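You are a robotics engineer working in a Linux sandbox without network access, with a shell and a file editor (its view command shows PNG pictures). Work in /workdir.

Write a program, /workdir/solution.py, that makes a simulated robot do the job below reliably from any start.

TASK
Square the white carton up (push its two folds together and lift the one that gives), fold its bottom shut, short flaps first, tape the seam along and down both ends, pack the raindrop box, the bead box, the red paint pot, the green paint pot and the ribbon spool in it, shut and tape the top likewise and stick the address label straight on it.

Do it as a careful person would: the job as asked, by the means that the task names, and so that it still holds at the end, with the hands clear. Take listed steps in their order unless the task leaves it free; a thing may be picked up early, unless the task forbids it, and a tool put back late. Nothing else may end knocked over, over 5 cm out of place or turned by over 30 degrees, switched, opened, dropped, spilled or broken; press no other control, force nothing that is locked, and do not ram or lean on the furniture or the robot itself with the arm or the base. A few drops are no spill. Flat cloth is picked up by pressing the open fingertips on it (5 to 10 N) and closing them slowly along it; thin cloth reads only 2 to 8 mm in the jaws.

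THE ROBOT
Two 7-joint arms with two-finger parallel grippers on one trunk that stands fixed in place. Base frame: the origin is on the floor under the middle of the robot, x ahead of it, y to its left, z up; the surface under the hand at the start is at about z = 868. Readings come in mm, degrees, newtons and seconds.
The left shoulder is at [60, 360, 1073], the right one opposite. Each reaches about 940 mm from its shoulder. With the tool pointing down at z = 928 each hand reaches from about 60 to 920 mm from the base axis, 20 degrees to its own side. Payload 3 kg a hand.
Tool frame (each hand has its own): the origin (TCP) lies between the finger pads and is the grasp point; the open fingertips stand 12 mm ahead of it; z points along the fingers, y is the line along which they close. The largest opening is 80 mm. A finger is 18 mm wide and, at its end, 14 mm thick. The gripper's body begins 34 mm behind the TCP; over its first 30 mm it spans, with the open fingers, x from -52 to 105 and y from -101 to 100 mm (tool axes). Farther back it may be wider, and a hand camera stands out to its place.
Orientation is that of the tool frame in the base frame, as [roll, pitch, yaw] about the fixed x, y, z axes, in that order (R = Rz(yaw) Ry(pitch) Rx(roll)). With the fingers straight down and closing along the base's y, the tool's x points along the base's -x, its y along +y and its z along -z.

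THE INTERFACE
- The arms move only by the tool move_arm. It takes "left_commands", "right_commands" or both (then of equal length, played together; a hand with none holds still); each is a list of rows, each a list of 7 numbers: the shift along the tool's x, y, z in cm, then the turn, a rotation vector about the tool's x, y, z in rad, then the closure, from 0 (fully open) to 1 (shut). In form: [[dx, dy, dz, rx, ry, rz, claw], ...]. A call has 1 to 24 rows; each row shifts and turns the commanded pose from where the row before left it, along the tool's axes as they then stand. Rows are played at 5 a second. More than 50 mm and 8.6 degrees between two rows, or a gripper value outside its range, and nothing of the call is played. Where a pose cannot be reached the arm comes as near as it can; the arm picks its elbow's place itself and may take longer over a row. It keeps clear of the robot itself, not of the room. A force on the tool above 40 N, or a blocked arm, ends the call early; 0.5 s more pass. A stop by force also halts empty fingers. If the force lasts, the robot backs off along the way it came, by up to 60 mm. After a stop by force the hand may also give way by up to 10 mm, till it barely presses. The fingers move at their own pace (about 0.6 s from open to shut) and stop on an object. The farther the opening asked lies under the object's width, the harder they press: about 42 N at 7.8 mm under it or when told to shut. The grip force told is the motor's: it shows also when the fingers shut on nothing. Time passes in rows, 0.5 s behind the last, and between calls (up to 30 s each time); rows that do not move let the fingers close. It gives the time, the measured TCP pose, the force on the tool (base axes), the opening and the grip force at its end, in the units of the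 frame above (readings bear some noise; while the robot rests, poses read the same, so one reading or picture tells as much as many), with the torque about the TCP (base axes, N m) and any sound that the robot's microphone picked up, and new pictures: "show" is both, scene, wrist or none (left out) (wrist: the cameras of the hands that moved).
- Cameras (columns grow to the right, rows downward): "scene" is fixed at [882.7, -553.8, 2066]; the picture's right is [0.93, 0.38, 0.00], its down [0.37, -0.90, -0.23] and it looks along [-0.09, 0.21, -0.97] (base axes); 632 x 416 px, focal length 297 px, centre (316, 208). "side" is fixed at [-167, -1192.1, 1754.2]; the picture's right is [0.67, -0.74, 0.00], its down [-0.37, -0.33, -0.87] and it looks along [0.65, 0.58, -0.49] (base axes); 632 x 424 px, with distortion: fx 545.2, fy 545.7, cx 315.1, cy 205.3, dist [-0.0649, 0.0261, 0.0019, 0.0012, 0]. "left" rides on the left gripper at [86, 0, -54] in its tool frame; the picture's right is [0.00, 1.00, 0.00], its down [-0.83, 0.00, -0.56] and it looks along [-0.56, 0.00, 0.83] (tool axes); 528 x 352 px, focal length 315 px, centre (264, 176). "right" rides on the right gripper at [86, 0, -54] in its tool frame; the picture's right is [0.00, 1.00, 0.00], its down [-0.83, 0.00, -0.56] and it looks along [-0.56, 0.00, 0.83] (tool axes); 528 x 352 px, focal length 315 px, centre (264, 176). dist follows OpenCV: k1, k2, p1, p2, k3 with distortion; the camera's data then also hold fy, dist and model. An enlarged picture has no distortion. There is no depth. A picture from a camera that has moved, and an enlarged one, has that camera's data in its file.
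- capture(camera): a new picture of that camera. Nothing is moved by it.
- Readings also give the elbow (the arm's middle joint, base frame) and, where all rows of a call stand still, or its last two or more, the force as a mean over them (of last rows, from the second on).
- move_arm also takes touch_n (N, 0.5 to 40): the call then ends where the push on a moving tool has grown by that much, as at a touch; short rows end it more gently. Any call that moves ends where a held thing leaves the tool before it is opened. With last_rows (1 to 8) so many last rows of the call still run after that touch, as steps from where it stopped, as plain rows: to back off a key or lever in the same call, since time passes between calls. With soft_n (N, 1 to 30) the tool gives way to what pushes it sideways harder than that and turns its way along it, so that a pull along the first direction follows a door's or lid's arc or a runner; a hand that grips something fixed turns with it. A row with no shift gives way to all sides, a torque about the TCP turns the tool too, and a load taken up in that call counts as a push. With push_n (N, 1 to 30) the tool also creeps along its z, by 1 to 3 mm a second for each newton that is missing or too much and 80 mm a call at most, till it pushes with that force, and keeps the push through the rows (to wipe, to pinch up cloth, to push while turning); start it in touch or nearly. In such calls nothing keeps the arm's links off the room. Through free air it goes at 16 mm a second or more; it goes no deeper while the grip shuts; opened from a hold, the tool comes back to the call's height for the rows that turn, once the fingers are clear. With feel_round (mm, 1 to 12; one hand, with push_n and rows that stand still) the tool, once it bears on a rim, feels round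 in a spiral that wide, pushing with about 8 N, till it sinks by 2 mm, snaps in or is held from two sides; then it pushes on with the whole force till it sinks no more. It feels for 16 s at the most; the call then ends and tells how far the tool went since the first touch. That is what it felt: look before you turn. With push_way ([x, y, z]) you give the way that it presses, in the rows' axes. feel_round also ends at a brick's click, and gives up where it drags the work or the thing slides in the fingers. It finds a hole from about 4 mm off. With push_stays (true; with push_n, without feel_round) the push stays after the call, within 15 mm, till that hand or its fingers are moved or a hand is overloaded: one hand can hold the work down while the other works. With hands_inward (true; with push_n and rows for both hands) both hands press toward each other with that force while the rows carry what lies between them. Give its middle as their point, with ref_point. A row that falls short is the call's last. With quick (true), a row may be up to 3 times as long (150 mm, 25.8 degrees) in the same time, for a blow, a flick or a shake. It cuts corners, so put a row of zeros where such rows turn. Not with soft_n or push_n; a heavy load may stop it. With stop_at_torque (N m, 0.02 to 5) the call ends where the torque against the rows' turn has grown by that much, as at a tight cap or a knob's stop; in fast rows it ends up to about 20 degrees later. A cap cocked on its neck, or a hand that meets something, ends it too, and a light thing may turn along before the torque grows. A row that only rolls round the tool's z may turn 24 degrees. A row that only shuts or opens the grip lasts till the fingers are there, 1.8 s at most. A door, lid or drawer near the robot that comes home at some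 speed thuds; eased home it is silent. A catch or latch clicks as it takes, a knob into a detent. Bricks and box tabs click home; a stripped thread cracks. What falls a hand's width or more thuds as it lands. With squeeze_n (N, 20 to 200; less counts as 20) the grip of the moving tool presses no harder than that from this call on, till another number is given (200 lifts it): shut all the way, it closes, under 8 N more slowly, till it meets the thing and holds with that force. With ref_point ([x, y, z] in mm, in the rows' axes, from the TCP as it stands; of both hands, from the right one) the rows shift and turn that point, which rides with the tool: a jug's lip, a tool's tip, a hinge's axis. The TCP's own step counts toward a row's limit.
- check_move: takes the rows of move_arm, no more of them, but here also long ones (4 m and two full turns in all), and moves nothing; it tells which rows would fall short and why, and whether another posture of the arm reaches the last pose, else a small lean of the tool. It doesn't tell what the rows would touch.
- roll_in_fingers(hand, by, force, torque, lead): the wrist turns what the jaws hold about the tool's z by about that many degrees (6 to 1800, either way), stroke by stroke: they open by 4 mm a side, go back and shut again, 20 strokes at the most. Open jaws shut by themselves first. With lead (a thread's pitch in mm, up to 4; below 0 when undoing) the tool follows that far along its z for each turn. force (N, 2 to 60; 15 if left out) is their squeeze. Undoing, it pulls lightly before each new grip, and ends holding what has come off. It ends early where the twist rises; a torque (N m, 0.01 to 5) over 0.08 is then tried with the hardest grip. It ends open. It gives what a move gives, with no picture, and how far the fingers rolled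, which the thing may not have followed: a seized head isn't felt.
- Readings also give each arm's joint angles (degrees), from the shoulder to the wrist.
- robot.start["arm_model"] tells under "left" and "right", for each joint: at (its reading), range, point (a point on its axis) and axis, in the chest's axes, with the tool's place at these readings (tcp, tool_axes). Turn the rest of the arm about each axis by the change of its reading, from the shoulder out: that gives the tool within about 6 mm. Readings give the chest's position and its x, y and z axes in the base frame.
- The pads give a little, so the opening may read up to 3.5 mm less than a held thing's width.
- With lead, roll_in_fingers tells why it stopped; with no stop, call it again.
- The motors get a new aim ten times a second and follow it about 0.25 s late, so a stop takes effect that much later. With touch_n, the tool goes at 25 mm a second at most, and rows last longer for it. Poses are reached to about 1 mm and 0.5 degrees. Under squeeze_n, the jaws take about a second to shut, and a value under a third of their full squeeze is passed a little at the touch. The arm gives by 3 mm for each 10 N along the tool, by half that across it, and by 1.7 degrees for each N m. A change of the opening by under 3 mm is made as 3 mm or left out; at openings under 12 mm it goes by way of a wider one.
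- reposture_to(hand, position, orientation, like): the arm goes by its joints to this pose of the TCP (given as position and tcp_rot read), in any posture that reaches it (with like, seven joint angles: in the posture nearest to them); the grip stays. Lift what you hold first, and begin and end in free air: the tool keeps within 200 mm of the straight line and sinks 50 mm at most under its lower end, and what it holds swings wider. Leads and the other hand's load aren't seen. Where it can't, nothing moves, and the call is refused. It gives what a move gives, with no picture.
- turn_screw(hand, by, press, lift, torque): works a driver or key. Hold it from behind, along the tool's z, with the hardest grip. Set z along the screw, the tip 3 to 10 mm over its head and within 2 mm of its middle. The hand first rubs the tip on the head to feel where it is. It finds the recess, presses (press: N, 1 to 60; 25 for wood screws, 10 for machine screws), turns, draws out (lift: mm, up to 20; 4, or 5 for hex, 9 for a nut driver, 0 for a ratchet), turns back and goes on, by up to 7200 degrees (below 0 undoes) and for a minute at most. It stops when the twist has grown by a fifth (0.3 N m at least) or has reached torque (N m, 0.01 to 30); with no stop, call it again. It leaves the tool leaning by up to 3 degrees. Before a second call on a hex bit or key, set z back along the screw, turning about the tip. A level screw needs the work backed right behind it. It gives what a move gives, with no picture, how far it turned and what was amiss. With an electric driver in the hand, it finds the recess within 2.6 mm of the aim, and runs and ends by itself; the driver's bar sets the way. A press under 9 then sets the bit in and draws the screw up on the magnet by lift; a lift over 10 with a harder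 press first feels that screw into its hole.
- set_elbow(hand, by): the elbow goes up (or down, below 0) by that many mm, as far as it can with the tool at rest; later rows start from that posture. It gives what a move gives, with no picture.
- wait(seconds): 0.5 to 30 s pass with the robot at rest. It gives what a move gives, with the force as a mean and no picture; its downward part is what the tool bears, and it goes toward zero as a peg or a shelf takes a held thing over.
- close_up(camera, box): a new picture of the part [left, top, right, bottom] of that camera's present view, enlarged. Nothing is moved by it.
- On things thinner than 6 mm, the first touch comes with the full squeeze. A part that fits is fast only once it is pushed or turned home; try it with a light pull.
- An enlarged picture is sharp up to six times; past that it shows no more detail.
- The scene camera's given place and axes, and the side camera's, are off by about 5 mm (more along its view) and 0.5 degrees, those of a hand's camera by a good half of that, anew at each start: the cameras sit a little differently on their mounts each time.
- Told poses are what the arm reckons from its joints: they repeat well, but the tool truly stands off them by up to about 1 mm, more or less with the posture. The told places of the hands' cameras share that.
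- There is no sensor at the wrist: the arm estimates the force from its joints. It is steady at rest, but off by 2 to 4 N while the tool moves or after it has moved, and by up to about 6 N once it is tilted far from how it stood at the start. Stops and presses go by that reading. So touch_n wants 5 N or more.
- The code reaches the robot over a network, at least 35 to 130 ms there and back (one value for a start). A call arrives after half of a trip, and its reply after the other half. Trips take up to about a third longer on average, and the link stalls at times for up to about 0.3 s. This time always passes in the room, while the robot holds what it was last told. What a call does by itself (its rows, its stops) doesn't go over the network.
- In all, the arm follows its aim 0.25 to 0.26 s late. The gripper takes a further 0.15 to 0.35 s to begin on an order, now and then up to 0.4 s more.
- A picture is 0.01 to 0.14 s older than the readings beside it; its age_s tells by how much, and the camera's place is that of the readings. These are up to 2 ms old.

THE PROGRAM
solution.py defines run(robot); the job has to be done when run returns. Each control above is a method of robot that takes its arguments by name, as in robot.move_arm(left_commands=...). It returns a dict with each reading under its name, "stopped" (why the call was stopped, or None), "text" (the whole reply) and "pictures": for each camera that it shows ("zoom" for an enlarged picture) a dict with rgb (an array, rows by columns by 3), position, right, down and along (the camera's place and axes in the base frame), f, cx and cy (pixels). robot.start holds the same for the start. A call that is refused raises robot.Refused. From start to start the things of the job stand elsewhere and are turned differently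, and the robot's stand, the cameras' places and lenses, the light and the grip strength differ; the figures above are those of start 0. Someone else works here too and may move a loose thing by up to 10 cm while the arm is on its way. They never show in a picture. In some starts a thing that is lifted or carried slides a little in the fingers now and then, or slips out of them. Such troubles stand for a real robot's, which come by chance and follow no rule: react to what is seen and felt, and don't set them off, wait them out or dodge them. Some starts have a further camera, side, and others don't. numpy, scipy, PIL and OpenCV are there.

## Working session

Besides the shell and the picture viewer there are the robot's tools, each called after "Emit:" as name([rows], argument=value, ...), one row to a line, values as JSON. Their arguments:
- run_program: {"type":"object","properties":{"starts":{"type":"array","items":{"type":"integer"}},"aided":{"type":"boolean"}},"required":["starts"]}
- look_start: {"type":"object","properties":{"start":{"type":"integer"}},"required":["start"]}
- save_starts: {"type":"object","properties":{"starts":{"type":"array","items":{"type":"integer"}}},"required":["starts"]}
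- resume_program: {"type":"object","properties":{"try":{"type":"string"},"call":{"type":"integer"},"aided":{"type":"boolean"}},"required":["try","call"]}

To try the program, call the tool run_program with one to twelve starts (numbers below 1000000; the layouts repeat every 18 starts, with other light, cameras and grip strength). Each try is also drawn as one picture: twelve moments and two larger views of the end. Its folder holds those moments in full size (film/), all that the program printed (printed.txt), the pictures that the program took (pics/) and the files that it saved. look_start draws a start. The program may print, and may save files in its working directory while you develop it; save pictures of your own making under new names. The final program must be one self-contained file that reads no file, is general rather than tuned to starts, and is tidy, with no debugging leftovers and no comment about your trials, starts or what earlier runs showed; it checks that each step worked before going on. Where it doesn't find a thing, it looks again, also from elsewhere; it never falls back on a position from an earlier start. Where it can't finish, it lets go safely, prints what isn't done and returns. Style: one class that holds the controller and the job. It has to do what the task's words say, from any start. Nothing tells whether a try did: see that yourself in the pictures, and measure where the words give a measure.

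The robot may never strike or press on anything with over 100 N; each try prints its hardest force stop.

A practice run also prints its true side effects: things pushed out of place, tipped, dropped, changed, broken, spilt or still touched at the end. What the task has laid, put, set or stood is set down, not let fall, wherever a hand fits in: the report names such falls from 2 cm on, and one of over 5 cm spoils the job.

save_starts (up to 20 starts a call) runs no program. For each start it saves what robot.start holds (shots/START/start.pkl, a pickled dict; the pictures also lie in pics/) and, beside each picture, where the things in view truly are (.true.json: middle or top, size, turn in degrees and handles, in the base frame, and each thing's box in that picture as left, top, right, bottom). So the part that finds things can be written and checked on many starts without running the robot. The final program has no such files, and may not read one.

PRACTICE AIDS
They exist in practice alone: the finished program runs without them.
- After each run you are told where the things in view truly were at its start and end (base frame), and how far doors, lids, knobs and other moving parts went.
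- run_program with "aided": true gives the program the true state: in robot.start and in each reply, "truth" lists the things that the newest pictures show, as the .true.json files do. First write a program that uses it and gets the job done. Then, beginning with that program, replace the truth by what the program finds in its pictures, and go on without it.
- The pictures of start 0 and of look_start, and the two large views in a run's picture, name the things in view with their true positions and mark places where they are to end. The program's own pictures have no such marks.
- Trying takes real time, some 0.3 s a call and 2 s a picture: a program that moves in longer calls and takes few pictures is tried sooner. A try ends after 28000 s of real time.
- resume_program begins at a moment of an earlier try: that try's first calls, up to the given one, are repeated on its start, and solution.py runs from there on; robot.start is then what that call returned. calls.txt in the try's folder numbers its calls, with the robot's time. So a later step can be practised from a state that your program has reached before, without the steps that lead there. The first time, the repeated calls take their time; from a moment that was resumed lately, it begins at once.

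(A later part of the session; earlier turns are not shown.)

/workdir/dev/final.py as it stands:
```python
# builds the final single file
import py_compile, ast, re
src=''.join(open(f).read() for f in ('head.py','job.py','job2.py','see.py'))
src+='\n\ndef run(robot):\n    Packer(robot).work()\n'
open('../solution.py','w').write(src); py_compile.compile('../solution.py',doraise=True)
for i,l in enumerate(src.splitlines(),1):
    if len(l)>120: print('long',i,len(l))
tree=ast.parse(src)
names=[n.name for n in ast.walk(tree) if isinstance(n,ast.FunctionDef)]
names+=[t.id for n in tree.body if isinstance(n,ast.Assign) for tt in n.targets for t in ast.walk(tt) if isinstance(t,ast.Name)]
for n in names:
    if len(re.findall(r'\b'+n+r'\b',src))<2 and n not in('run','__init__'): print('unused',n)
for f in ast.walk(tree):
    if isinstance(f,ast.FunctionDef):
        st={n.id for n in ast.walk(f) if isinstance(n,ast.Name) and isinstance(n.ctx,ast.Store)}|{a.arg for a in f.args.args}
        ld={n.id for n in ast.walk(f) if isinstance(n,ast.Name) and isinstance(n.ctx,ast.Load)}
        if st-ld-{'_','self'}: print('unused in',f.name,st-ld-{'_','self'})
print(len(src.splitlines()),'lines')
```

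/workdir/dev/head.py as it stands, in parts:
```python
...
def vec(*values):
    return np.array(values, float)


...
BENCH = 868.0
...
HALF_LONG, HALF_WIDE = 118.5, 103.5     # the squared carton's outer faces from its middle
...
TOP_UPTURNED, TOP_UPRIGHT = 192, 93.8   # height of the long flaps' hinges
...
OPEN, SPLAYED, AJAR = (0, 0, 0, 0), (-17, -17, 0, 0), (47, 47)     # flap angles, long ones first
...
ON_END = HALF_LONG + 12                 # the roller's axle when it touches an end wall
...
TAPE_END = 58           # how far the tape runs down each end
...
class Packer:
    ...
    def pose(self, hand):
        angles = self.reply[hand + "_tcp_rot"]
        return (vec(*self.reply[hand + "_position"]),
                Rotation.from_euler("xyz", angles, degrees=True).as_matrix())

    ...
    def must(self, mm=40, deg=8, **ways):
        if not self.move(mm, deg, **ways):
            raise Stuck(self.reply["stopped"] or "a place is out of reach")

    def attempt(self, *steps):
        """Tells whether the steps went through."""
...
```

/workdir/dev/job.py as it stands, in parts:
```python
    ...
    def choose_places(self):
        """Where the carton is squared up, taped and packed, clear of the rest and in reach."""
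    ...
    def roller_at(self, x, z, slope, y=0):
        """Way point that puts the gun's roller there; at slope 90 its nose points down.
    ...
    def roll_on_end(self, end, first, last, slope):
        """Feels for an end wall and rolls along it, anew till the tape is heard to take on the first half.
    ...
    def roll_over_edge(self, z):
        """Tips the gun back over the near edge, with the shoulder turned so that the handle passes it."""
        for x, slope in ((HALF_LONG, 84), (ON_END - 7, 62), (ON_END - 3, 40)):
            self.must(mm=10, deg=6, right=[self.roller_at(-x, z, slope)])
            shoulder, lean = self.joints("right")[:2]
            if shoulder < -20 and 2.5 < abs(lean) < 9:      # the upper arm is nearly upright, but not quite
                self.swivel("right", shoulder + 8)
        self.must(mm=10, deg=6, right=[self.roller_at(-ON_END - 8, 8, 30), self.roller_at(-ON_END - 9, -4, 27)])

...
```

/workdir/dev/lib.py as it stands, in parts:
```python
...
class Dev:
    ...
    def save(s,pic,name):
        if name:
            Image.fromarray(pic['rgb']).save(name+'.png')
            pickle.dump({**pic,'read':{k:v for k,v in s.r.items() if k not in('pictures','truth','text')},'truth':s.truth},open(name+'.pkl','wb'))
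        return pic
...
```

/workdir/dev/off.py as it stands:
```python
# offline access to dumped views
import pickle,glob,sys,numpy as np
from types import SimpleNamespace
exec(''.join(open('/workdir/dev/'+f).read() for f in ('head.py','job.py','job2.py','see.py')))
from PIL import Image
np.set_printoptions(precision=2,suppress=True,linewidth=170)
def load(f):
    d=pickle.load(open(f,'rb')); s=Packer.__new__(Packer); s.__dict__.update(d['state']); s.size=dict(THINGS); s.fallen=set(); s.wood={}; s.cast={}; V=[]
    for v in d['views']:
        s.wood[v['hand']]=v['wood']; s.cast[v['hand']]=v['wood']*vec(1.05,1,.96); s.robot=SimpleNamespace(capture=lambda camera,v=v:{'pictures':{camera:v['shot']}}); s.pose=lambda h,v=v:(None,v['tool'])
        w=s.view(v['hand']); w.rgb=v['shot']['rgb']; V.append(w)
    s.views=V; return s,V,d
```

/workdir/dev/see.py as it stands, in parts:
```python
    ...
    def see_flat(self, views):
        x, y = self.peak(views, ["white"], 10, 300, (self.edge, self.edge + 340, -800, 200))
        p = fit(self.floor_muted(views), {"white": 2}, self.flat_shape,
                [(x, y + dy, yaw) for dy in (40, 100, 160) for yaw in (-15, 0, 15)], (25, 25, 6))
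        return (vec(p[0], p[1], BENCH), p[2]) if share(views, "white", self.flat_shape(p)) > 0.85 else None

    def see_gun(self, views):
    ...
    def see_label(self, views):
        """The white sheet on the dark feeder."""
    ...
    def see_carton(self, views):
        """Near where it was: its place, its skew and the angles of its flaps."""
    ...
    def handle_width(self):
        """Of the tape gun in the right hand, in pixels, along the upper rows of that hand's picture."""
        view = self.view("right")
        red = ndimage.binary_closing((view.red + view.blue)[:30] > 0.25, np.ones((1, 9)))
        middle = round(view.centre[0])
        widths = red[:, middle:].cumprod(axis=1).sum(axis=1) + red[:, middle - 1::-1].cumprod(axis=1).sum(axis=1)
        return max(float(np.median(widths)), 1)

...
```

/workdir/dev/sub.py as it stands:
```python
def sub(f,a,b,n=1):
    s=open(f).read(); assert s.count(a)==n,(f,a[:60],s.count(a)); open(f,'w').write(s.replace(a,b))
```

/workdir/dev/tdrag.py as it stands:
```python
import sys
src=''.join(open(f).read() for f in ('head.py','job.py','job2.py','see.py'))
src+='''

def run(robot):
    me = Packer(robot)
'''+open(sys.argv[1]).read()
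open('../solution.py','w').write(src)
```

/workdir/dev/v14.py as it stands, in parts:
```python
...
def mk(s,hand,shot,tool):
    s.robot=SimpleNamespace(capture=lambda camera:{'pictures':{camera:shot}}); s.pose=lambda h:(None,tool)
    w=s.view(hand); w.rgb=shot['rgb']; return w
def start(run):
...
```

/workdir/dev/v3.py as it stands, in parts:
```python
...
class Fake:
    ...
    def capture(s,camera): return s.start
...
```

View /workdir/pics/s1.png

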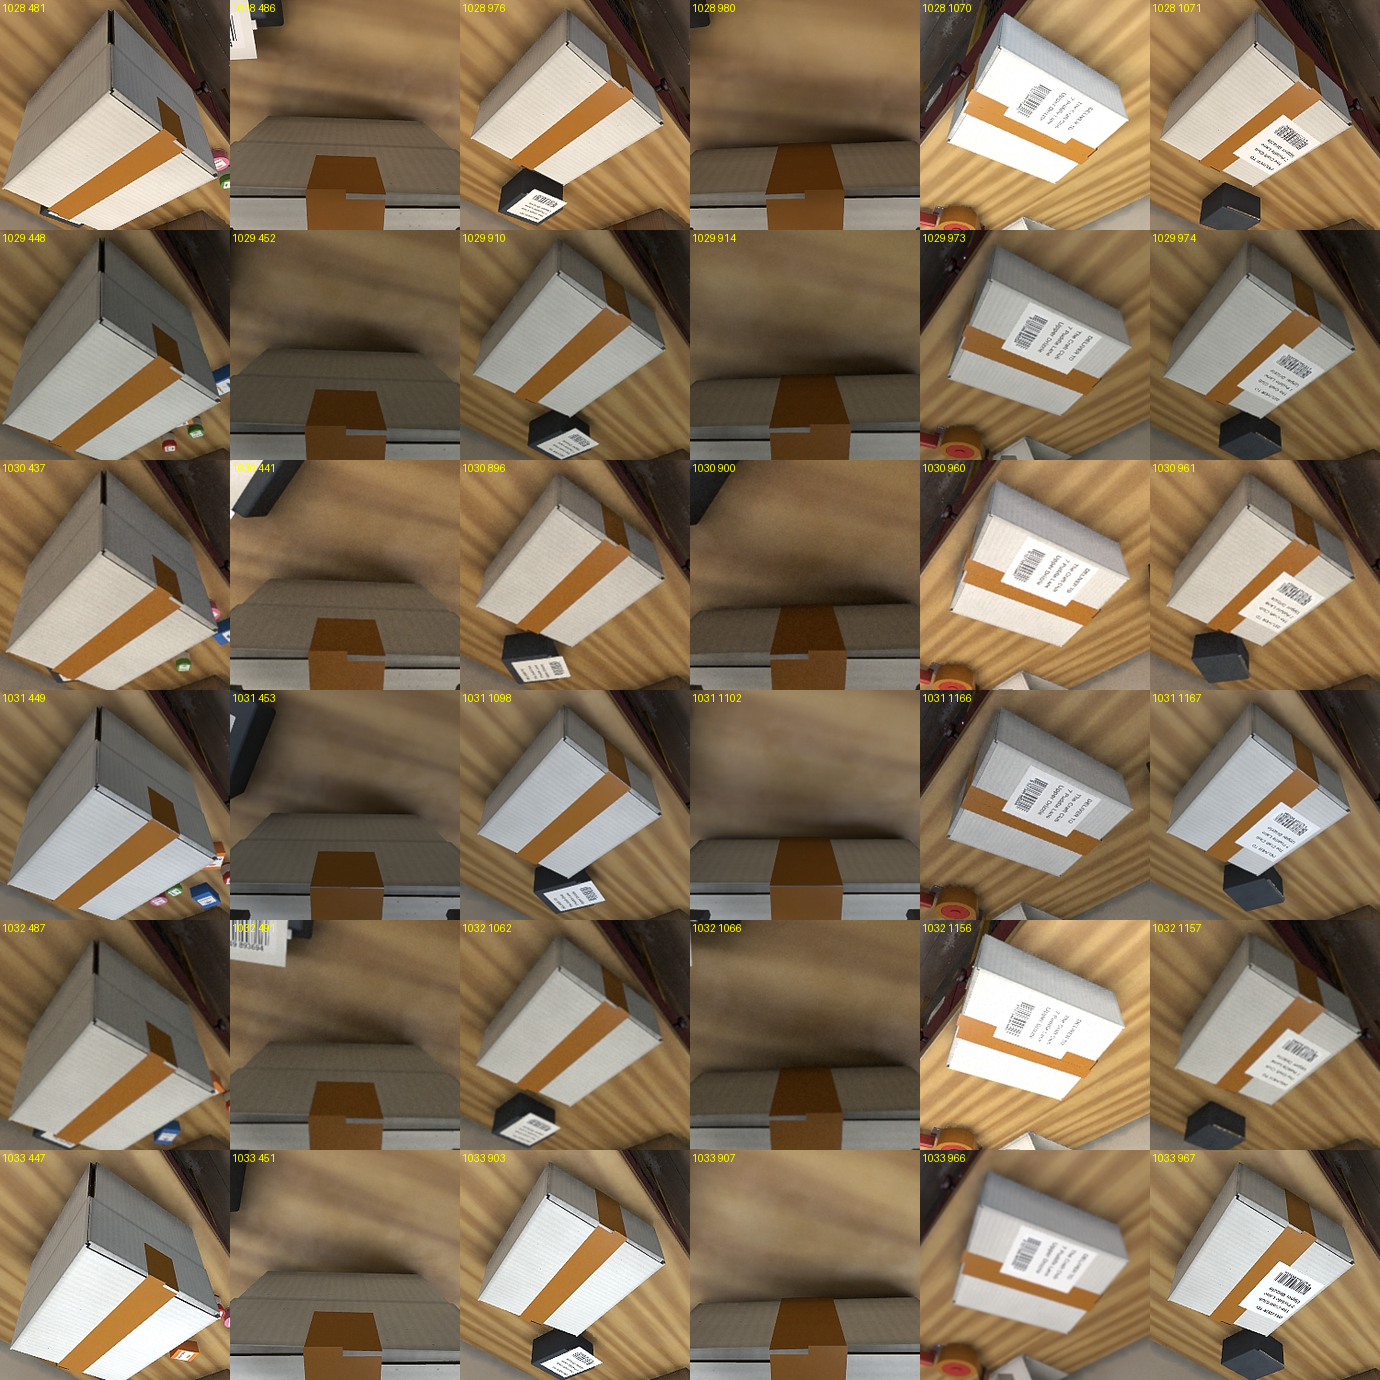

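View /workdir/pics/s2.png

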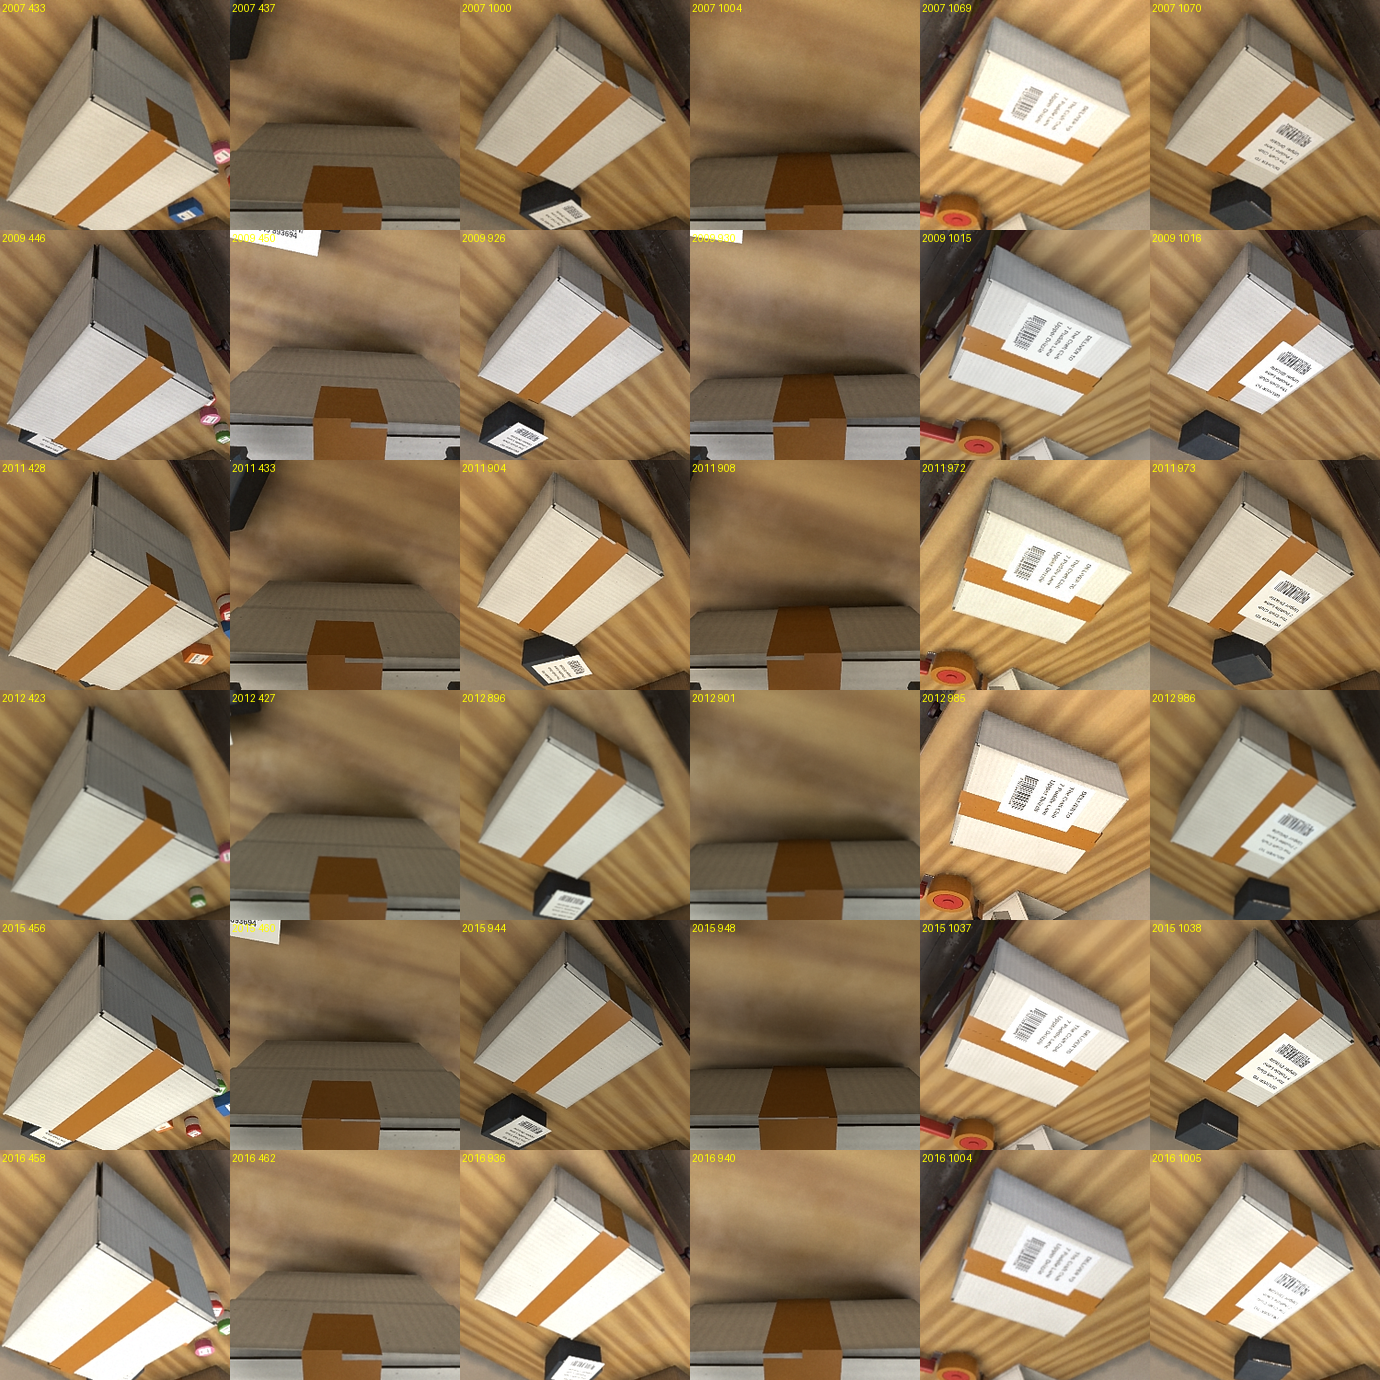

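```bash
cd /workdir/dev; sed -n 805,895p ../runs/133_start11032/calls.txt | awk '{printf "%s %.1f %s; ", $1,$2-p,substr($4,1,4); p=$2}'; echo; echo; sed -n 905,1005p ../runs/133_start11032/calls.txt | awk '{printf "%s %.1f %s; ", $1,$2-p,substr($4,1,4); p=$2}'; cat sheet.py; python3 - <<'EOF'
from PIL import Image, ImageDraw
r='/workdir/runs/133_start11032/pics/'
fs=['881_right','944_left','945_right','948_left','949_right','1062_right']
W=Image.new('RGB',(528*3,352*2))
for i,f in enumerate(fs):
    im=Image.open(r+f+'.png').convert('RGB'); ImageDraw.Draw(im).text((3,3),f,fill=(255,255,0)); W.paste(im,(528*(i%3),352*(i//3)))
W.save('/workdir/pics/s.png')
EOF
```

```text
805 1249.9 move; 806 0.1 capt; 807 2.7 move; 808 0.8 move; 809 0.7 move; 810 0.9 move; 811 0.8 move; 812 0.8 move; 813 0.7 move; 814 0.8 move; 815 0.7 move; 816 0.8 move; 817 1.5 move; 818 1.4 move; 819 1.7 move; 820 0.1 capt; 821 1.2 move; 822 0.7 move; 823 0.8 move; 824 0.7 move; 825 0.9 move; 826 0.8 move; 827 0.7 move; 828 0.8 move; 829 0.8 move; 830 0.7 move; 831 1.0 move; 832 1.1 move; 833 1.4 move; 834 1.5 move; 835 0.9 move; 836 3.2 move; 837 0.7 move; 838 0.8 move; 839 0.7 move; 840 0.8 move; 841 0.8 move; 842 0.7 move; 843 0.8 move; 844 0.7 move; 845 0.8 move; 846 1.3 move; 847 1.4 move; 848 1.1 move; 849 1.0 move; 850 2.3 move; 851 2.4 move; 852 2.2 move; 853 0.9 move; 854 0.8 move; 855 0.7 move; 856 0.8 move; 857 0.7 move; 858 0.8 move; 859 1.1 move; 860 1.0 move; 861 1.4 move; 862 2.8 move; 863 1.9 move; 864 1.8 move; 865 1.9 move; 866 1.2 move; 867 1.1 move; 868 1.2 move; 869 1.1 move; 870 1.2 move; 871 1.1 move; 872 1.1 move; 873 2.3 move; 874 2.5 move; 875 1.8 move; 876 2.5 move; 877 1.7 move; 878 3.4 move; 879 5.4 repo; 880 1.8 repo; 881 3.8 move; 882 0.0 capt; 883 0.1 capt; 884 3.2 move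; 885 3.9 move; 886 0.1 capt; 887 0.0 capt; 888 3.2 move; 889 3.3 move; 890 0.1 capt; 891 3.1 move; 892 2.9 move; 893 2.6 move; 894 1.2 move; 895 1.1 move; 

905 1382.7 capt; 906 2.3 repo; 907 2.0 move; 908 0.0 capt; 909 3.1 move; 910 1.8 move; 911 1.5 move; 912 1.6 move; 913 0.0 capt; 914 5.2 move; 915 2.0 move; 916 0.0 capt; 917 2.0 move; 918 0.0 capt; 919 2.0 move; 920 0.1 capt; 921 2.0 move; 922 0.7 move; 923 0.8 move; 924 0.7 move; 925 0.8 move; 926 0.7 move; 927 0.8 move; 928 0.7 move; 929 1.6 move; 930 1.4 move; 931 1.5 move; 932 0.0 capt; 933 1.2 move; 934 0.8 move; 935 0.7 move; 936 0.8 move; 937 0.7 move; 938 0.8 move; 939 0.7 move; 940 0.8 move; 941 0.7 move; 942 0.8 move; 943 0.8 move; 944 0.9 move; 945 1.4 move; 946 1.3 move; 947 1.6 move; 948 0.7 move; 949 3.2 move; 950 0.7 move; 951 0.8 move; 952 0.7 move; 953 0.8 move; 954 0.7 move; 955 0.8 move; 956 0.7 move; 957 0.8 move; 958 1.3 move; 959 1.4 move; 960 1.2 move; 961 0.9 move; 962 2.2 move; 963 1.9 repo; 964 2.2 move; 965 2.2 move; 966 0.9 move; 967 0.8 move; 968 0.7 move; 969 0.8 move; 970 0.7 move; 971 0.8 move; 972 0.7 move; 973 0.8 move; 974 1.2 move; 975 1.1 move; 976 3.4 move; 977 1.5 move; 978 0.7 move; 979 1.8 move; 980 1.7 move; 981 2.0 move; 982 1.2 move; 983 1.1 move; 984 1.2 move; 985 1.1 move; 986 1.2 move; 987 1.1 move; 988 1.0 move; 989 2.3 move; 990 2.4 move; 991 0.9 move; 992 1.8 move; 993 1.8 move; 994 3.5 move; 995 6.1 repo; 996 3.7 move; 997 0.1 capt; 998 0.0 capt; 999 3.0 move; 1000 5.6 move; 1001 1.1 move; 1002 0.1 capt; 1003 1.7 move; 1004 5.4 move; 1005 0.8 move; import sys,glob
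from PIL import Image, ImageDraw
run=sorted(glob.glob('/workdir/runs/*'))[-1] if sys.argv[1]=='-' else glob.glob(f'/workdir/runs/{sys.argv[1]}*')[0]
cols=int(sys.argv[2]); names=[]
for a in sys.argv[3:]: names+=sorted(glob.glob(f'{run}/{a}.png'))
w,h=(632,421) if cols<=3 else (474,316)
W=Image.new('RGB',(w*cols,h*((len(names)+cols-1)//cols)))
for i,n in enumerate(names):
    im=Image.open(n).convert('RGB'); 
    if im.size[0]>w: im=im.resize((w,int(im.size[1]*w/im.size[0])),Image.LANCZOS)
    ImageDraw.Draw(im).text((4,4),n.split('/')[-1],fill=(255,255,0)); W.paste(im,(w*(i%cols),h*(i//cols)))
if names: W.save('/workdir/pics/s.png'); print(run,W.size)
```

View /workdir/pics/s.png

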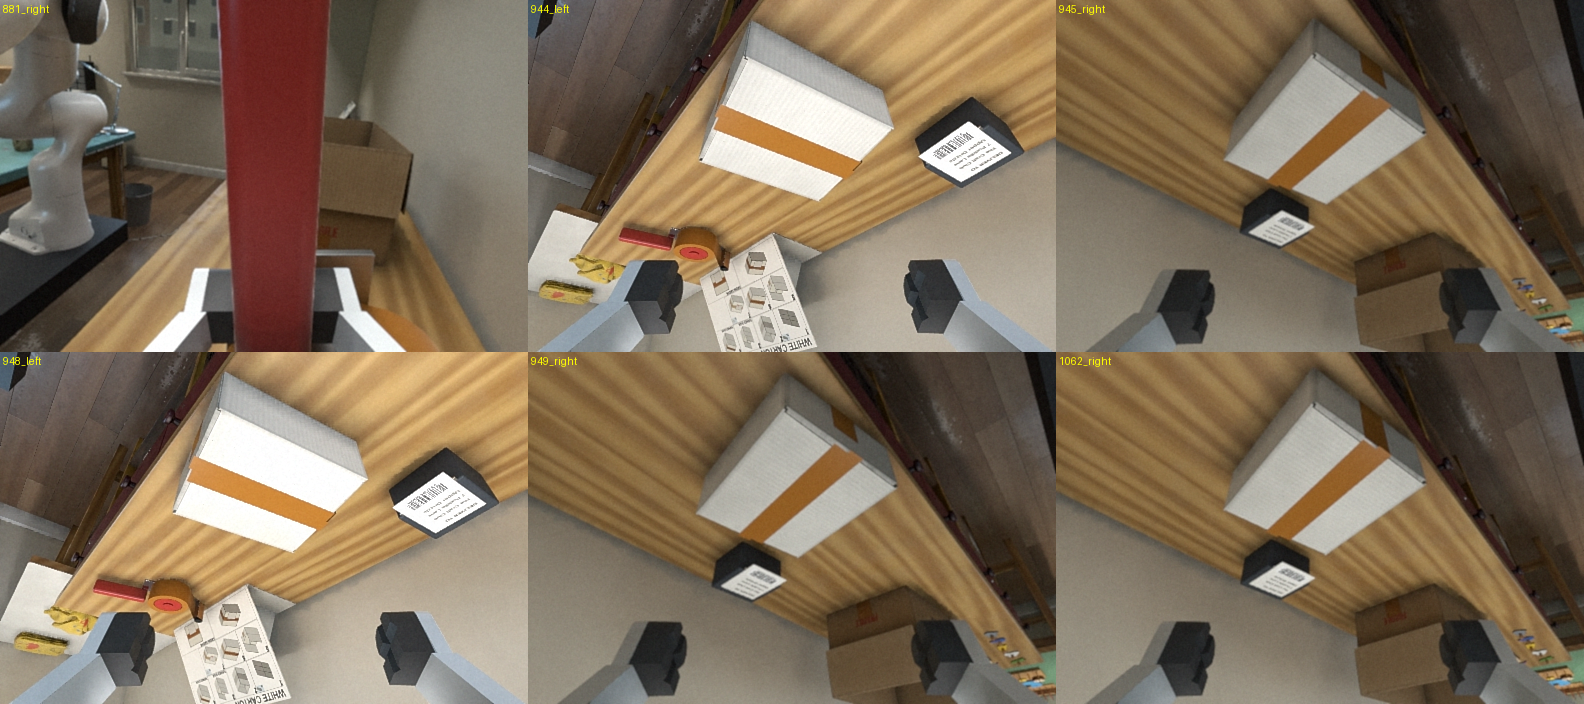

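```bash
cd /workdir/dev; cat > v24.py <<'EOF'
from v14 import *
s,P,names,V=start('133_start11032')
s.flat, s.gun, s.label = s.see_flat(V), s.see_gun(V), s.see_label(V); s.choose_places()
print(s.edge,s.station)
s.carton=s.station; s.top=TOP_UPRIGHT; s.flaps=AJAR
for a,b in (('829_left','830_right'),('948_left','949_right')):
    print(s.see_carton([mk(s,*P[a]),mk(s,*P[b])]))
for n in ('859','863','865','867','881','976','979','981','983','995'):
    s.view=lambda hand,v=Packer.view: v(s,hand)
    hand,shot,tool=P[n+'_right']; s.robot=SimpleNamespace(capture=lambda camera:{'pictures':{camera:shot}},Refused=KeyError); s.pose=lambda h:(None,tool)
    print(n,s.handle_width())
EOF
sed -i 's/SimpleNamespace(capture=lambda camera:{.pictures.:{camera:shot}});/SimpleNamespace(capture=lambda camera:{"pictures":{camera:shot}},Refused=KeyError);/' v14.py; python3 v24.py
```

```text
420.0 (array([ 554., -240.,  868.]), 10.6)
((array([ 555.92, -232.6 ,  868.  ]), np.float64(11.583577684945617)), np.float64(2.027029879994343), array([53.87, 51.27]))
((array([ 555.39, -233.06,  868.  ]), np.float64(11.350536784093181)), np.float64(1.892078683722647), array([91.68, 89.77]))
859 107.0
863 109.0
865 108.0
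867 107.0
881 110.0
976 107.0
979 109.0
981 109.0
983 107.5
995 110.0
```

```bash
cd /workdir/dev; cat > body5.txt <<'EOF'
    me.carton, me.top, me.sag = (vec(555.92, -232.6, BENCH), 11.58), TOP_UPRIGHT, 0.94
    plain = robot.move_arm

    def logged(**arguments):
        r = plain(**arguments)
        print(r["right_joint angles"], r["right_ft_force"], r["right_ft_torque"], r["right_elbow"], r["stopped"], r.get("heard"))
        return r

    me.robot = SimpleNamespace(move_arm=logged, wait=robot.wait, capture=robot.capture, Refused=robot.Refused,
                               reposture_to=robot.reposture_to)
    print(robot.start["right_joint angles"], robot.start["right_ft_force"])
    z = me.pose("right")[0][2] - me.roller_at(-HALF_LONG + 10, 0, 84)[0][2]
    print(z, me.pose("right")[0], me.roller_at(-HALF_LONG + 10, z, 84)[0])
    me.aim["right"] = me.roller_at(-HALF_LONG + 10, z - 2.5, 84)[:2]
    me.opening["right"] = 0
    near = -ON_END
    def rest():
        me.roll_over_edge(z + 3.5)
        robot.capture(camera="scene")
        me.roll_on_end(-1, -16, -TAPE_END, 27)
        me.must(mm=6, deg=4, right=[me.roller_at(near - 4, -TAPE_END, 30), me.roller_at(near - 5, -TAPE_END, 50)])
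    me.attempt(rest)
    robot.capture(camera="scene")
    robot.capture(camera="right")
    robot.capture(camera="side")
EOF
python3 tdrag.py body5.txt
```

```text
(no output)
```

Emit:
resume_program(try="133_start11032", call=848)

```text
start 11032: the program ran to its end; ended at 1308 s after 17 calls; force stops 1, the hardest at 43 N; side effects: order carton front top is still touched; order gun is still touched; picture: runs/134_start11032/film.png
truly, at the start (base frame, mm): white carton middle [659.0, -290.0, 870.0], turned -108.0 degrees; raindrop box middle [674.0, 168.0, 884.0], turned -52.0 degrees; white carton inside top [622.0, -278.0, 971.0], turned -108.0 degrees; bead box middle [566.0, 32.0, 885.0], turned 126.0 degrees; red paint pot middle [486.0, -194.0, 890.0], turned -109.0 degrees; green paint pot middle [567.0, -48.0, 890.0], turned -76.0 degrees; ribbon spool middle [653.0, -52.0, 881.0], turned -156.0 degrees; address label middle [805.0, -77.0, 943.0], turned -84.0 degrees; white carton back bottom flap middle [506.0, -451.0, 881.0], turned to 0.0 degrees (shut 90.0, open 0.0); white carton right bottom flap middle [505.0, -466.0, 873.0], turned to -0.0 degrees (shut 90.0, open 0.0); open cardboard box middle [717.0, 478.0, 988.0], turned -87.0 degrees; white carton back wall middle [598.0, -480.0, 881.0], turned to 178.0 degrees (shut 90.0, open 0.0); white carton front bottom flap middle [568.0, -261.0, 870.0], turned to 0.0 degrees (shut 90.0, open 0.0); white carton left bottom flap middle [576.0, -247.0, 877.0], turned to 0.0 degrees (shut 90.0, open 0.0); white carton back top flap middle [689.0, -510.0, 881.0], turned to 0.0 degrees (shut 90.0, open 0.0); white carton left wall middle [664.0, -276.0, 877.0], turned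 to 2.0 degrees (shut 90.0, open 0.0)
truly, at the end (base frame, mm): white carton middle [536.0, -133.0, 915.0], turned 11.0 degrees; raindrop box middle [570.0, -291.0, 891.0], turned -168.0 degrees; address label middle [805.0, -77.0, 943.0], turned -84.0 degrees; white carton front top flap middle [546.0, -183.0, 961.0], turned to 90.2 degrees (shut 90.0, open 0.0); red tape gun middle [334.0, -283.0, 1043.0], turned 10.0 degrees; white carton left top flap middle [493.0, -244.0, 957.0], turned to 90.0 degrees (shut 90.0, open 0.0); white carton right top flap middle [624.0, -221.0, 957.0], turned to 90.0 degrees (shut 90.0, open 0.0); white carton back top flap middle [571.0, -283.0, 961.0], turned to 90.1 degrees (shut 90.0, open 0.0); white carton left wall middle [444.0, -255.0, 915.0], turned to 88.5 degrees (shut 90.0, open 0.0); white carton right wall middle [673.0, -210.0, 915.0], turned to 88.5 degrees (shut 90.0, open 0.0); white carton back wall middle [581.0, -332.0, 915.0], turned to 91.5 degrees (shut 90.0, open 0.0); third bench drawer middle [606.0, -142.0, 695.0], slid to 0.0 (shut 0.0, open 360.0); label feeder middle [828.0, -74.0, 905.0], turned -84.0 degrees
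truly, parts that move: white carton back bottom flap turns from 90 (shut) to 0 (open) degrees: 0 at the start, -23.7 to 90.2 on the way, 90 at the end; white carton right bottom flap turns from 90 (shut) to 0 (open) degrees: -0 at the start, -0 to 107.7 on the way, 89.8 at the end; white carton back wall turns from 90 (shut) to 0 (open) degrees: 178 at the start, 75 to 178 on the way, 91.5 at the end; white carton front bottom flap turns from 90 (shut) to 0 (open) degrees: 0 at the start, -24.6 to 90.2 on the way, 90 at the end; white carton left bottom flap turns from 90 (shut) to 0 (open) degrees: 0 at the start, 0 to 105.9 on the way, 89.8 at the end; white carton back top flap turns from 90 (shut) to 0 (open) degrees: 0 at the start, -18 to 90.2 on the way, 90.1 at the end; white carton left wall turns from 90 (shut) to 0 (open) degrees: 2 at the start, 2 to 105 on the way, 88.5 at the end; third bench drawer slides from 0 (shut) to 360 (open) mm: 0 at the start, 0 to 0 on the way, 0 at the end
[-51.4, 0.8, 35.0, 136.1, 77.8, 119.8, 37.7] [3.3, -3.0, 3.2]
14.818285949255142 [ 463.  -252.4 1153.9] [ 462.11170992 -252.84273147 1153.9       ]
[-51.8, -1.4, 34.4, 137.7, 77.9, 121.5, 37.7] [2.0, -2.7, -6.0] [0.49, -0.42, 0.15] [133.8, -377.9, 1391.1] None None
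[-57.2, -9.0, 34.9, 144.4, 69.0, 129.9, 9.5] [2.7, -3.6, -4.7] [0.23, -0.22, 0.17] [109.1, -349.0, 1396.1] None None
[-56.2, -12.7, 30.7, 150.4, 56.9, 131.0, -21.7] [1.0, -3.7, -4.2] [0.15, -0.49, 0.06] [95.1, -337.0, 1397.1] None None
[-55.5, -10.2, 28.6, 155.5, 48.4, 124.8, -40.8] [7.3, 0.4, 4.0] [0.14, 0.86, -0.17] [101.0, -349.9, 1397.0] None None
[-55.3, -7.8, 28.8, 155.5, 47.8, 122.7, -41.5] [7.3, -1.3, 7.3] [-0.12, 1.04, -0.24] [109.1, -360.8, 1396.1] None None
[-55.2, -7.5, 28.9, 155.3, 47.8, 122.5, -41.7] [7.6, -2.0, 4.3] [0.15, 1.01, -0.15] [109.9, -362.0, 1396.0] None None
[-55.1, -7.5, 29.0, 155.1, 47.9, 122.3, -42.0] [7.0, -2.4, 1.9] [0.22, 0.8, 0.0] [109.9, -362.0, 1396.0] None None
[-55.0, -7.3, 29.0, 155.0, 48.0, 122.1, -42.2] [5.9, -0.9, 0.5] [0.19, 0.53, -0.06] [110.9, -362.9, 1395.9] None None
[-54.9, -7.2, 29.1, 154.7, 48.0, 122.0, -42.6] [4.2, -3.4, -1.5] [0.18, 0.16, -0.14] [110.9, -362.9, 1395.9] None None
[-54.8, -7.0, 29.2, 154.5, 48.1, 121.8, -42.8] [1.4, -3.2, -2.5] [0.26, -0.06, -0.13] [111.8, -364.0, 1395.2] None None
[-54.2, -1.7, 29.5, 154.0, 47.2, 117.2, -43.8] [4.2, -2.9, -2.5] [0.01, 0.06, 0.07] [128.9, -387.1, 1390.8] None None
[-54.6, -2.7, 28.8, 154.8, 46.7, 117.4, -43.9] [28.2, 0.7, -13.4] [-0.14, 0.21, 0.06] [126.0, -384.0, 1391.9] None None
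[-54.4, -5.5, 28.2, 154.2, 48.3, 120.1, -41.0] [15.8, -2.7, -2.9] [-0.03, 0.72, -0.01] [116.1, -371.0, 1394.9] stopped in row 3 (right hand): the force on the tool passed its limit at 43 N (the readings are from after the stop); the commanded pose is now the measured one None
Setback: stopped in row 3 (right hand): the force on the tool passed its limit at 43 N (the readings are from after the stop); the commanded pose is now the measured one
```

```bash
cd /workdir/dev; cat > e30.py <<'EOF'
from sub import sub
sub('job.py','''            if shoulder < -20 and 2.5 < abs(lean) < 9:      # the upper arm is nearly upright, but not quite
''','''            if shoulder < -20 and -11.5 < lean < 9 and abs(lean) > 2.5:     # the upper arm is nearly upright
''')
EOF
python3 e30.py; python3 tdrag.py body5.txt
```

```text
(no output)
```

Emit:
resume_program(try="133_start11032", call=848)

```text
start 11032: the program ran to its end; ended at 1316 s after 22 calls; force stops 0; side effects: order carton front top is still touched; order gun is still touched; picture: runs/135_start11032/film.png
truly, at the start (base frame, mm): white carton middle [659.0, -290.0, 870.0], turned -108.0 degrees; raindrop box middle [674.0, 168.0, 884.0], turned -52.0 degrees; white carton inside top [622.0, -278.0, 971.0], turned -108.0 degrees; bead box middle [566.0, 32.0, 885.0], turned 126.0 degrees; red paint pot middle [486.0, -194.0, 890.0], turned -109.0 degrees; green paint pot middle [567.0, -48.0, 890.0], turned -76.0 degrees; ribbon spool middle [653.0, -52.0, 881.0], turned -156.0 degrees; address label middle [805.0, -77.0, 943.0], turned -84.0 degrees; white carton back bottom flap middle [506.0, -451.0, 881.0], turned to 0.0 degrees (shut 90.0, open 0.0); white carton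 right bottom flap middle [505.0, -466.0, 873.0], turned to -0.0 degrees (shut 90.0, open 0.0); open cardboard box middle [717.0, 478.0, 988.0], turned -87.0 degrees; white carton back wall middle [598.0, -480.0, 881.0], turned to 178.0 degrees (shut 90.0, open 0.0); white carton front bottom flap middle [568.0, -261.0, 870.0], turned to 0.0 degrees (shut 90.0, open 0.0); white carton left bottom flap middle [576.0, -247.0, 877.0], turned to 0.0 degrees (shut 90.0, open 0.0); white carton back top flap middle [689.0, -510.0, 881.0], turned to 0.0 degrees (shut 90.0, open 0.0); white carton left wall middle [664.0, -276.0, 877.0], turned to 2.0 degrees (shut 90.0, open 0.0)
truly, at the end (base frame, mm): white carton middle [538.0, -133.0, 915.0], turned 11.0 degrees; address label middle [805.0, -77.0, 943.0], turned -84.0 degrees; white carton front top flap middle [548.0, -183.0, 961.0], turned to 90.2 degrees (shut 90.0, open 0.0); red tape gun middle [372.0, -270.0, 1042.0], turned 12.0 degrees; white carton left top flap middle [496.0, -244.0, 957.0], turned to 89.9 degrees (shut 90.0, open 0.0); white carton right top flap middle [626.0, -220.0, 957.0], turned to 89.9 degrees (shut 90.0, open 0.0); white carton back top flap middle [574.0, -282.0, 961.0], turned to 90.0 degrees (shut 90.0, open 0.0); white carton left wall middle [447.0, -256.0, 915.0], turned to 88.5 degrees (shut 90.0, open 0.0); white carton right wall middle [676.0, -209.0, 915.0], turned to 88.5 degrees (shut 90.0, open 0.0); third bench drawer middle [606.0, -142.0, 695.0], slid to 0.0 (shut 0.0, open 360.0); label feeder middle [828.0, -74.0, 905.0], turned -84.0 degrees
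truly, parts that move: white carton back bottom flap turns from 90 (shut) to 0 (open) degrees: 0 at the start, 0 to 0 on the way, 0 at the end; white carton right bottom flap turns from 90 (shut) to 0 (open) degrees: -0 at the start, -0 to -0 on the way, -0 at the end; white carton back wall turns from 90 (shut) to 0 (open) degrees: 178 at the start, 91.5 to 178 on the way, 91.5 at the end; white carton front bottom flap turns from 90 (shut) to 0 (open) degrees: 0 at the start, 0 to 0 on the way, 0 at the end; white carton left bottom flap turns from 90 (shut) to 0 (open) degrees: 0 at the start, 0 to 0 on the way, 0 at the end; white carton back top flap turns from 90 (shut) to 0 (open) degrees: 0 at the start, 0 to 90.2 on the way, 90 at the end; white carton left wall turns from 90 (shut) to 0 (open) degrees: 2 at the start, 2 to 88.5 on the way, 88.5 at the end; white carton front top flap turns from 90 (shut) to 0 (open) degrees: 90.2 at the start, 90.2 to 90.2 on the way, 90.2 at the end
[-51.4, 0.8, 35.0, 136.1, 77.8, 119.8, 37.7] [3.3, -3.0, 3.2]
14.818285949255142 [ 463.  -252.4 1153.9] [ 462.11170992 -252.84273147 1153.9       ]
[-51.8, -1.4, 34.4, 137.6, 77.9, 121.5, 37.7] [3.7, -3.2, -5.6] [0.47, -0.48, 0.31] [133.8, -378.9, 1391.1] None None
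[-56.9, -8.9, 34.6, 144.3, 69.0, 129.8, 9.3] [2.2, -4.4, -5.6] [0.25, -0.23, 0.06] [108.8, -350.0, 1396.0] None None
[-10.6, -11.3, -14.3, 151.5, 54.9, 123.9, -17.1] [0.5, -3.5, -2.9] [0.03, -0.23, -0.05] [71.9, -383.0, 1399.1] None None
[-10.8, -9.4, -16.2, 156.2, 46.2, 119.3, -38.4] [1.3, -4.6, -4.1] [0.29, -0.07, -0.11] [82.1, -388.1, 1397.9] None None
[-10.5, -7.3, -16.1, 156.1, 45.8, 118.2, -40.3] [1.9, -3.2, -4.7] [0.13, -0.07, -0.08] [94.0, -390.2, 1395.9] None None
[-10.5, -7.1, -16.1, 155.9, 45.9, 118.2, -40.2] [0.3, -2.4, -5.9] [0.33, -0.1, -0.1] [95.0, -390.0, 1395.9] None None
[-10.4, -6.9, -16.0, 155.7, 46.0, 118.1, -40.3] [0.7, -2.2, -3.6] [0.1, -0.24, -0.05] [96.1, -390.1, 1395.9] None None
[-10.4, -6.9, -15.9, 155.5, 46.3, 118.2, -40.1] [0.5, -0.6, -4.4] [0.14, -0.24, 0.09] [96.1, -390.1, 1395.9] None None
[-10.3, -6.5, -15.9, 155.2, 46.4, 118.2, -40.1] [1.9, -1.5, -4.0] [0.18, -0.31, 0.12] [98.1, -390.2, 1396.0] None None
[-10.1, -6.5, -15.8, 155.1, 46.7, 118.2, -40.0] [2.2, -3.1, -3.2] [0.04, -0.32, 0.08] [98.9, -390.0, 1396.0] None None
[-10.1, -6.3, -15.7, 155.0, 46.8, 118.1, -40.0] [0.9, -3.2, -4.6] [0.25, -0.16, -0.02] [100.0, -389.9, 1396.0] None None
[-10.0, -6.1, -15.7, 154.7, 46.9, 118.2, -39.7] [-1.4, -2.7, -2.3] [0.1, -0.04, 0.2] [101.0, -390.0, 1396.1] None None
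[-10.0, -5.8, -15.6, 154.5, 46.9, 118.3, -39.6] [-2.5, -5.5, -1.9] [0.07, 0.04, 0.16] [103.0, -390.0, 1395.1] None rip
[-9.9, -5.8, -15.5, 154.5, 47.2, 118.3, -39.0] [-5.2, -5.5, -1.3] [0.03, 0.24, 0.07] [103.0, -390.0, 1395.1] None None
[-9.3, -1.0, -15.1, 153.6, 46.9, 116.4, -42.5] [-6.4, -4.7, -0.7] [0.05, 0.28, 0.09] [130.0, -393.2, 1389.9] None rip
[-8.9, 2.8, -14.7, 152.7, 46.7, 115.2, -44.7] [-12.2, -6.0, -0.3] [0.06, 0.54, -0.04] [151.0, -394.9, 1385.0] None snap, rip
[-8.6, 0.5, -14.4, 149.5, 55.1, 120.4, -16.6] [1.7, -3.0, -4.8] [0.1, -0.37, -0.04] [138.1, -393.0, 1388.0] None None
```

```bash
cd /workdir/dev; python3 final.py; cp ../solution.py bak/solution_136.py; diff bak/solution_133.py ../solution.py
```

```text
1750 lines
1107c1107
<             if shoulder < -20 and 2.5 < abs(lean) < 9:      # the upper arm is nearly upright, but not quite
---
>             if shoulder < -20 and -11.5 < lean < 9 and abs(lean) > 2.5:     # the upper arm is nearly upright
```

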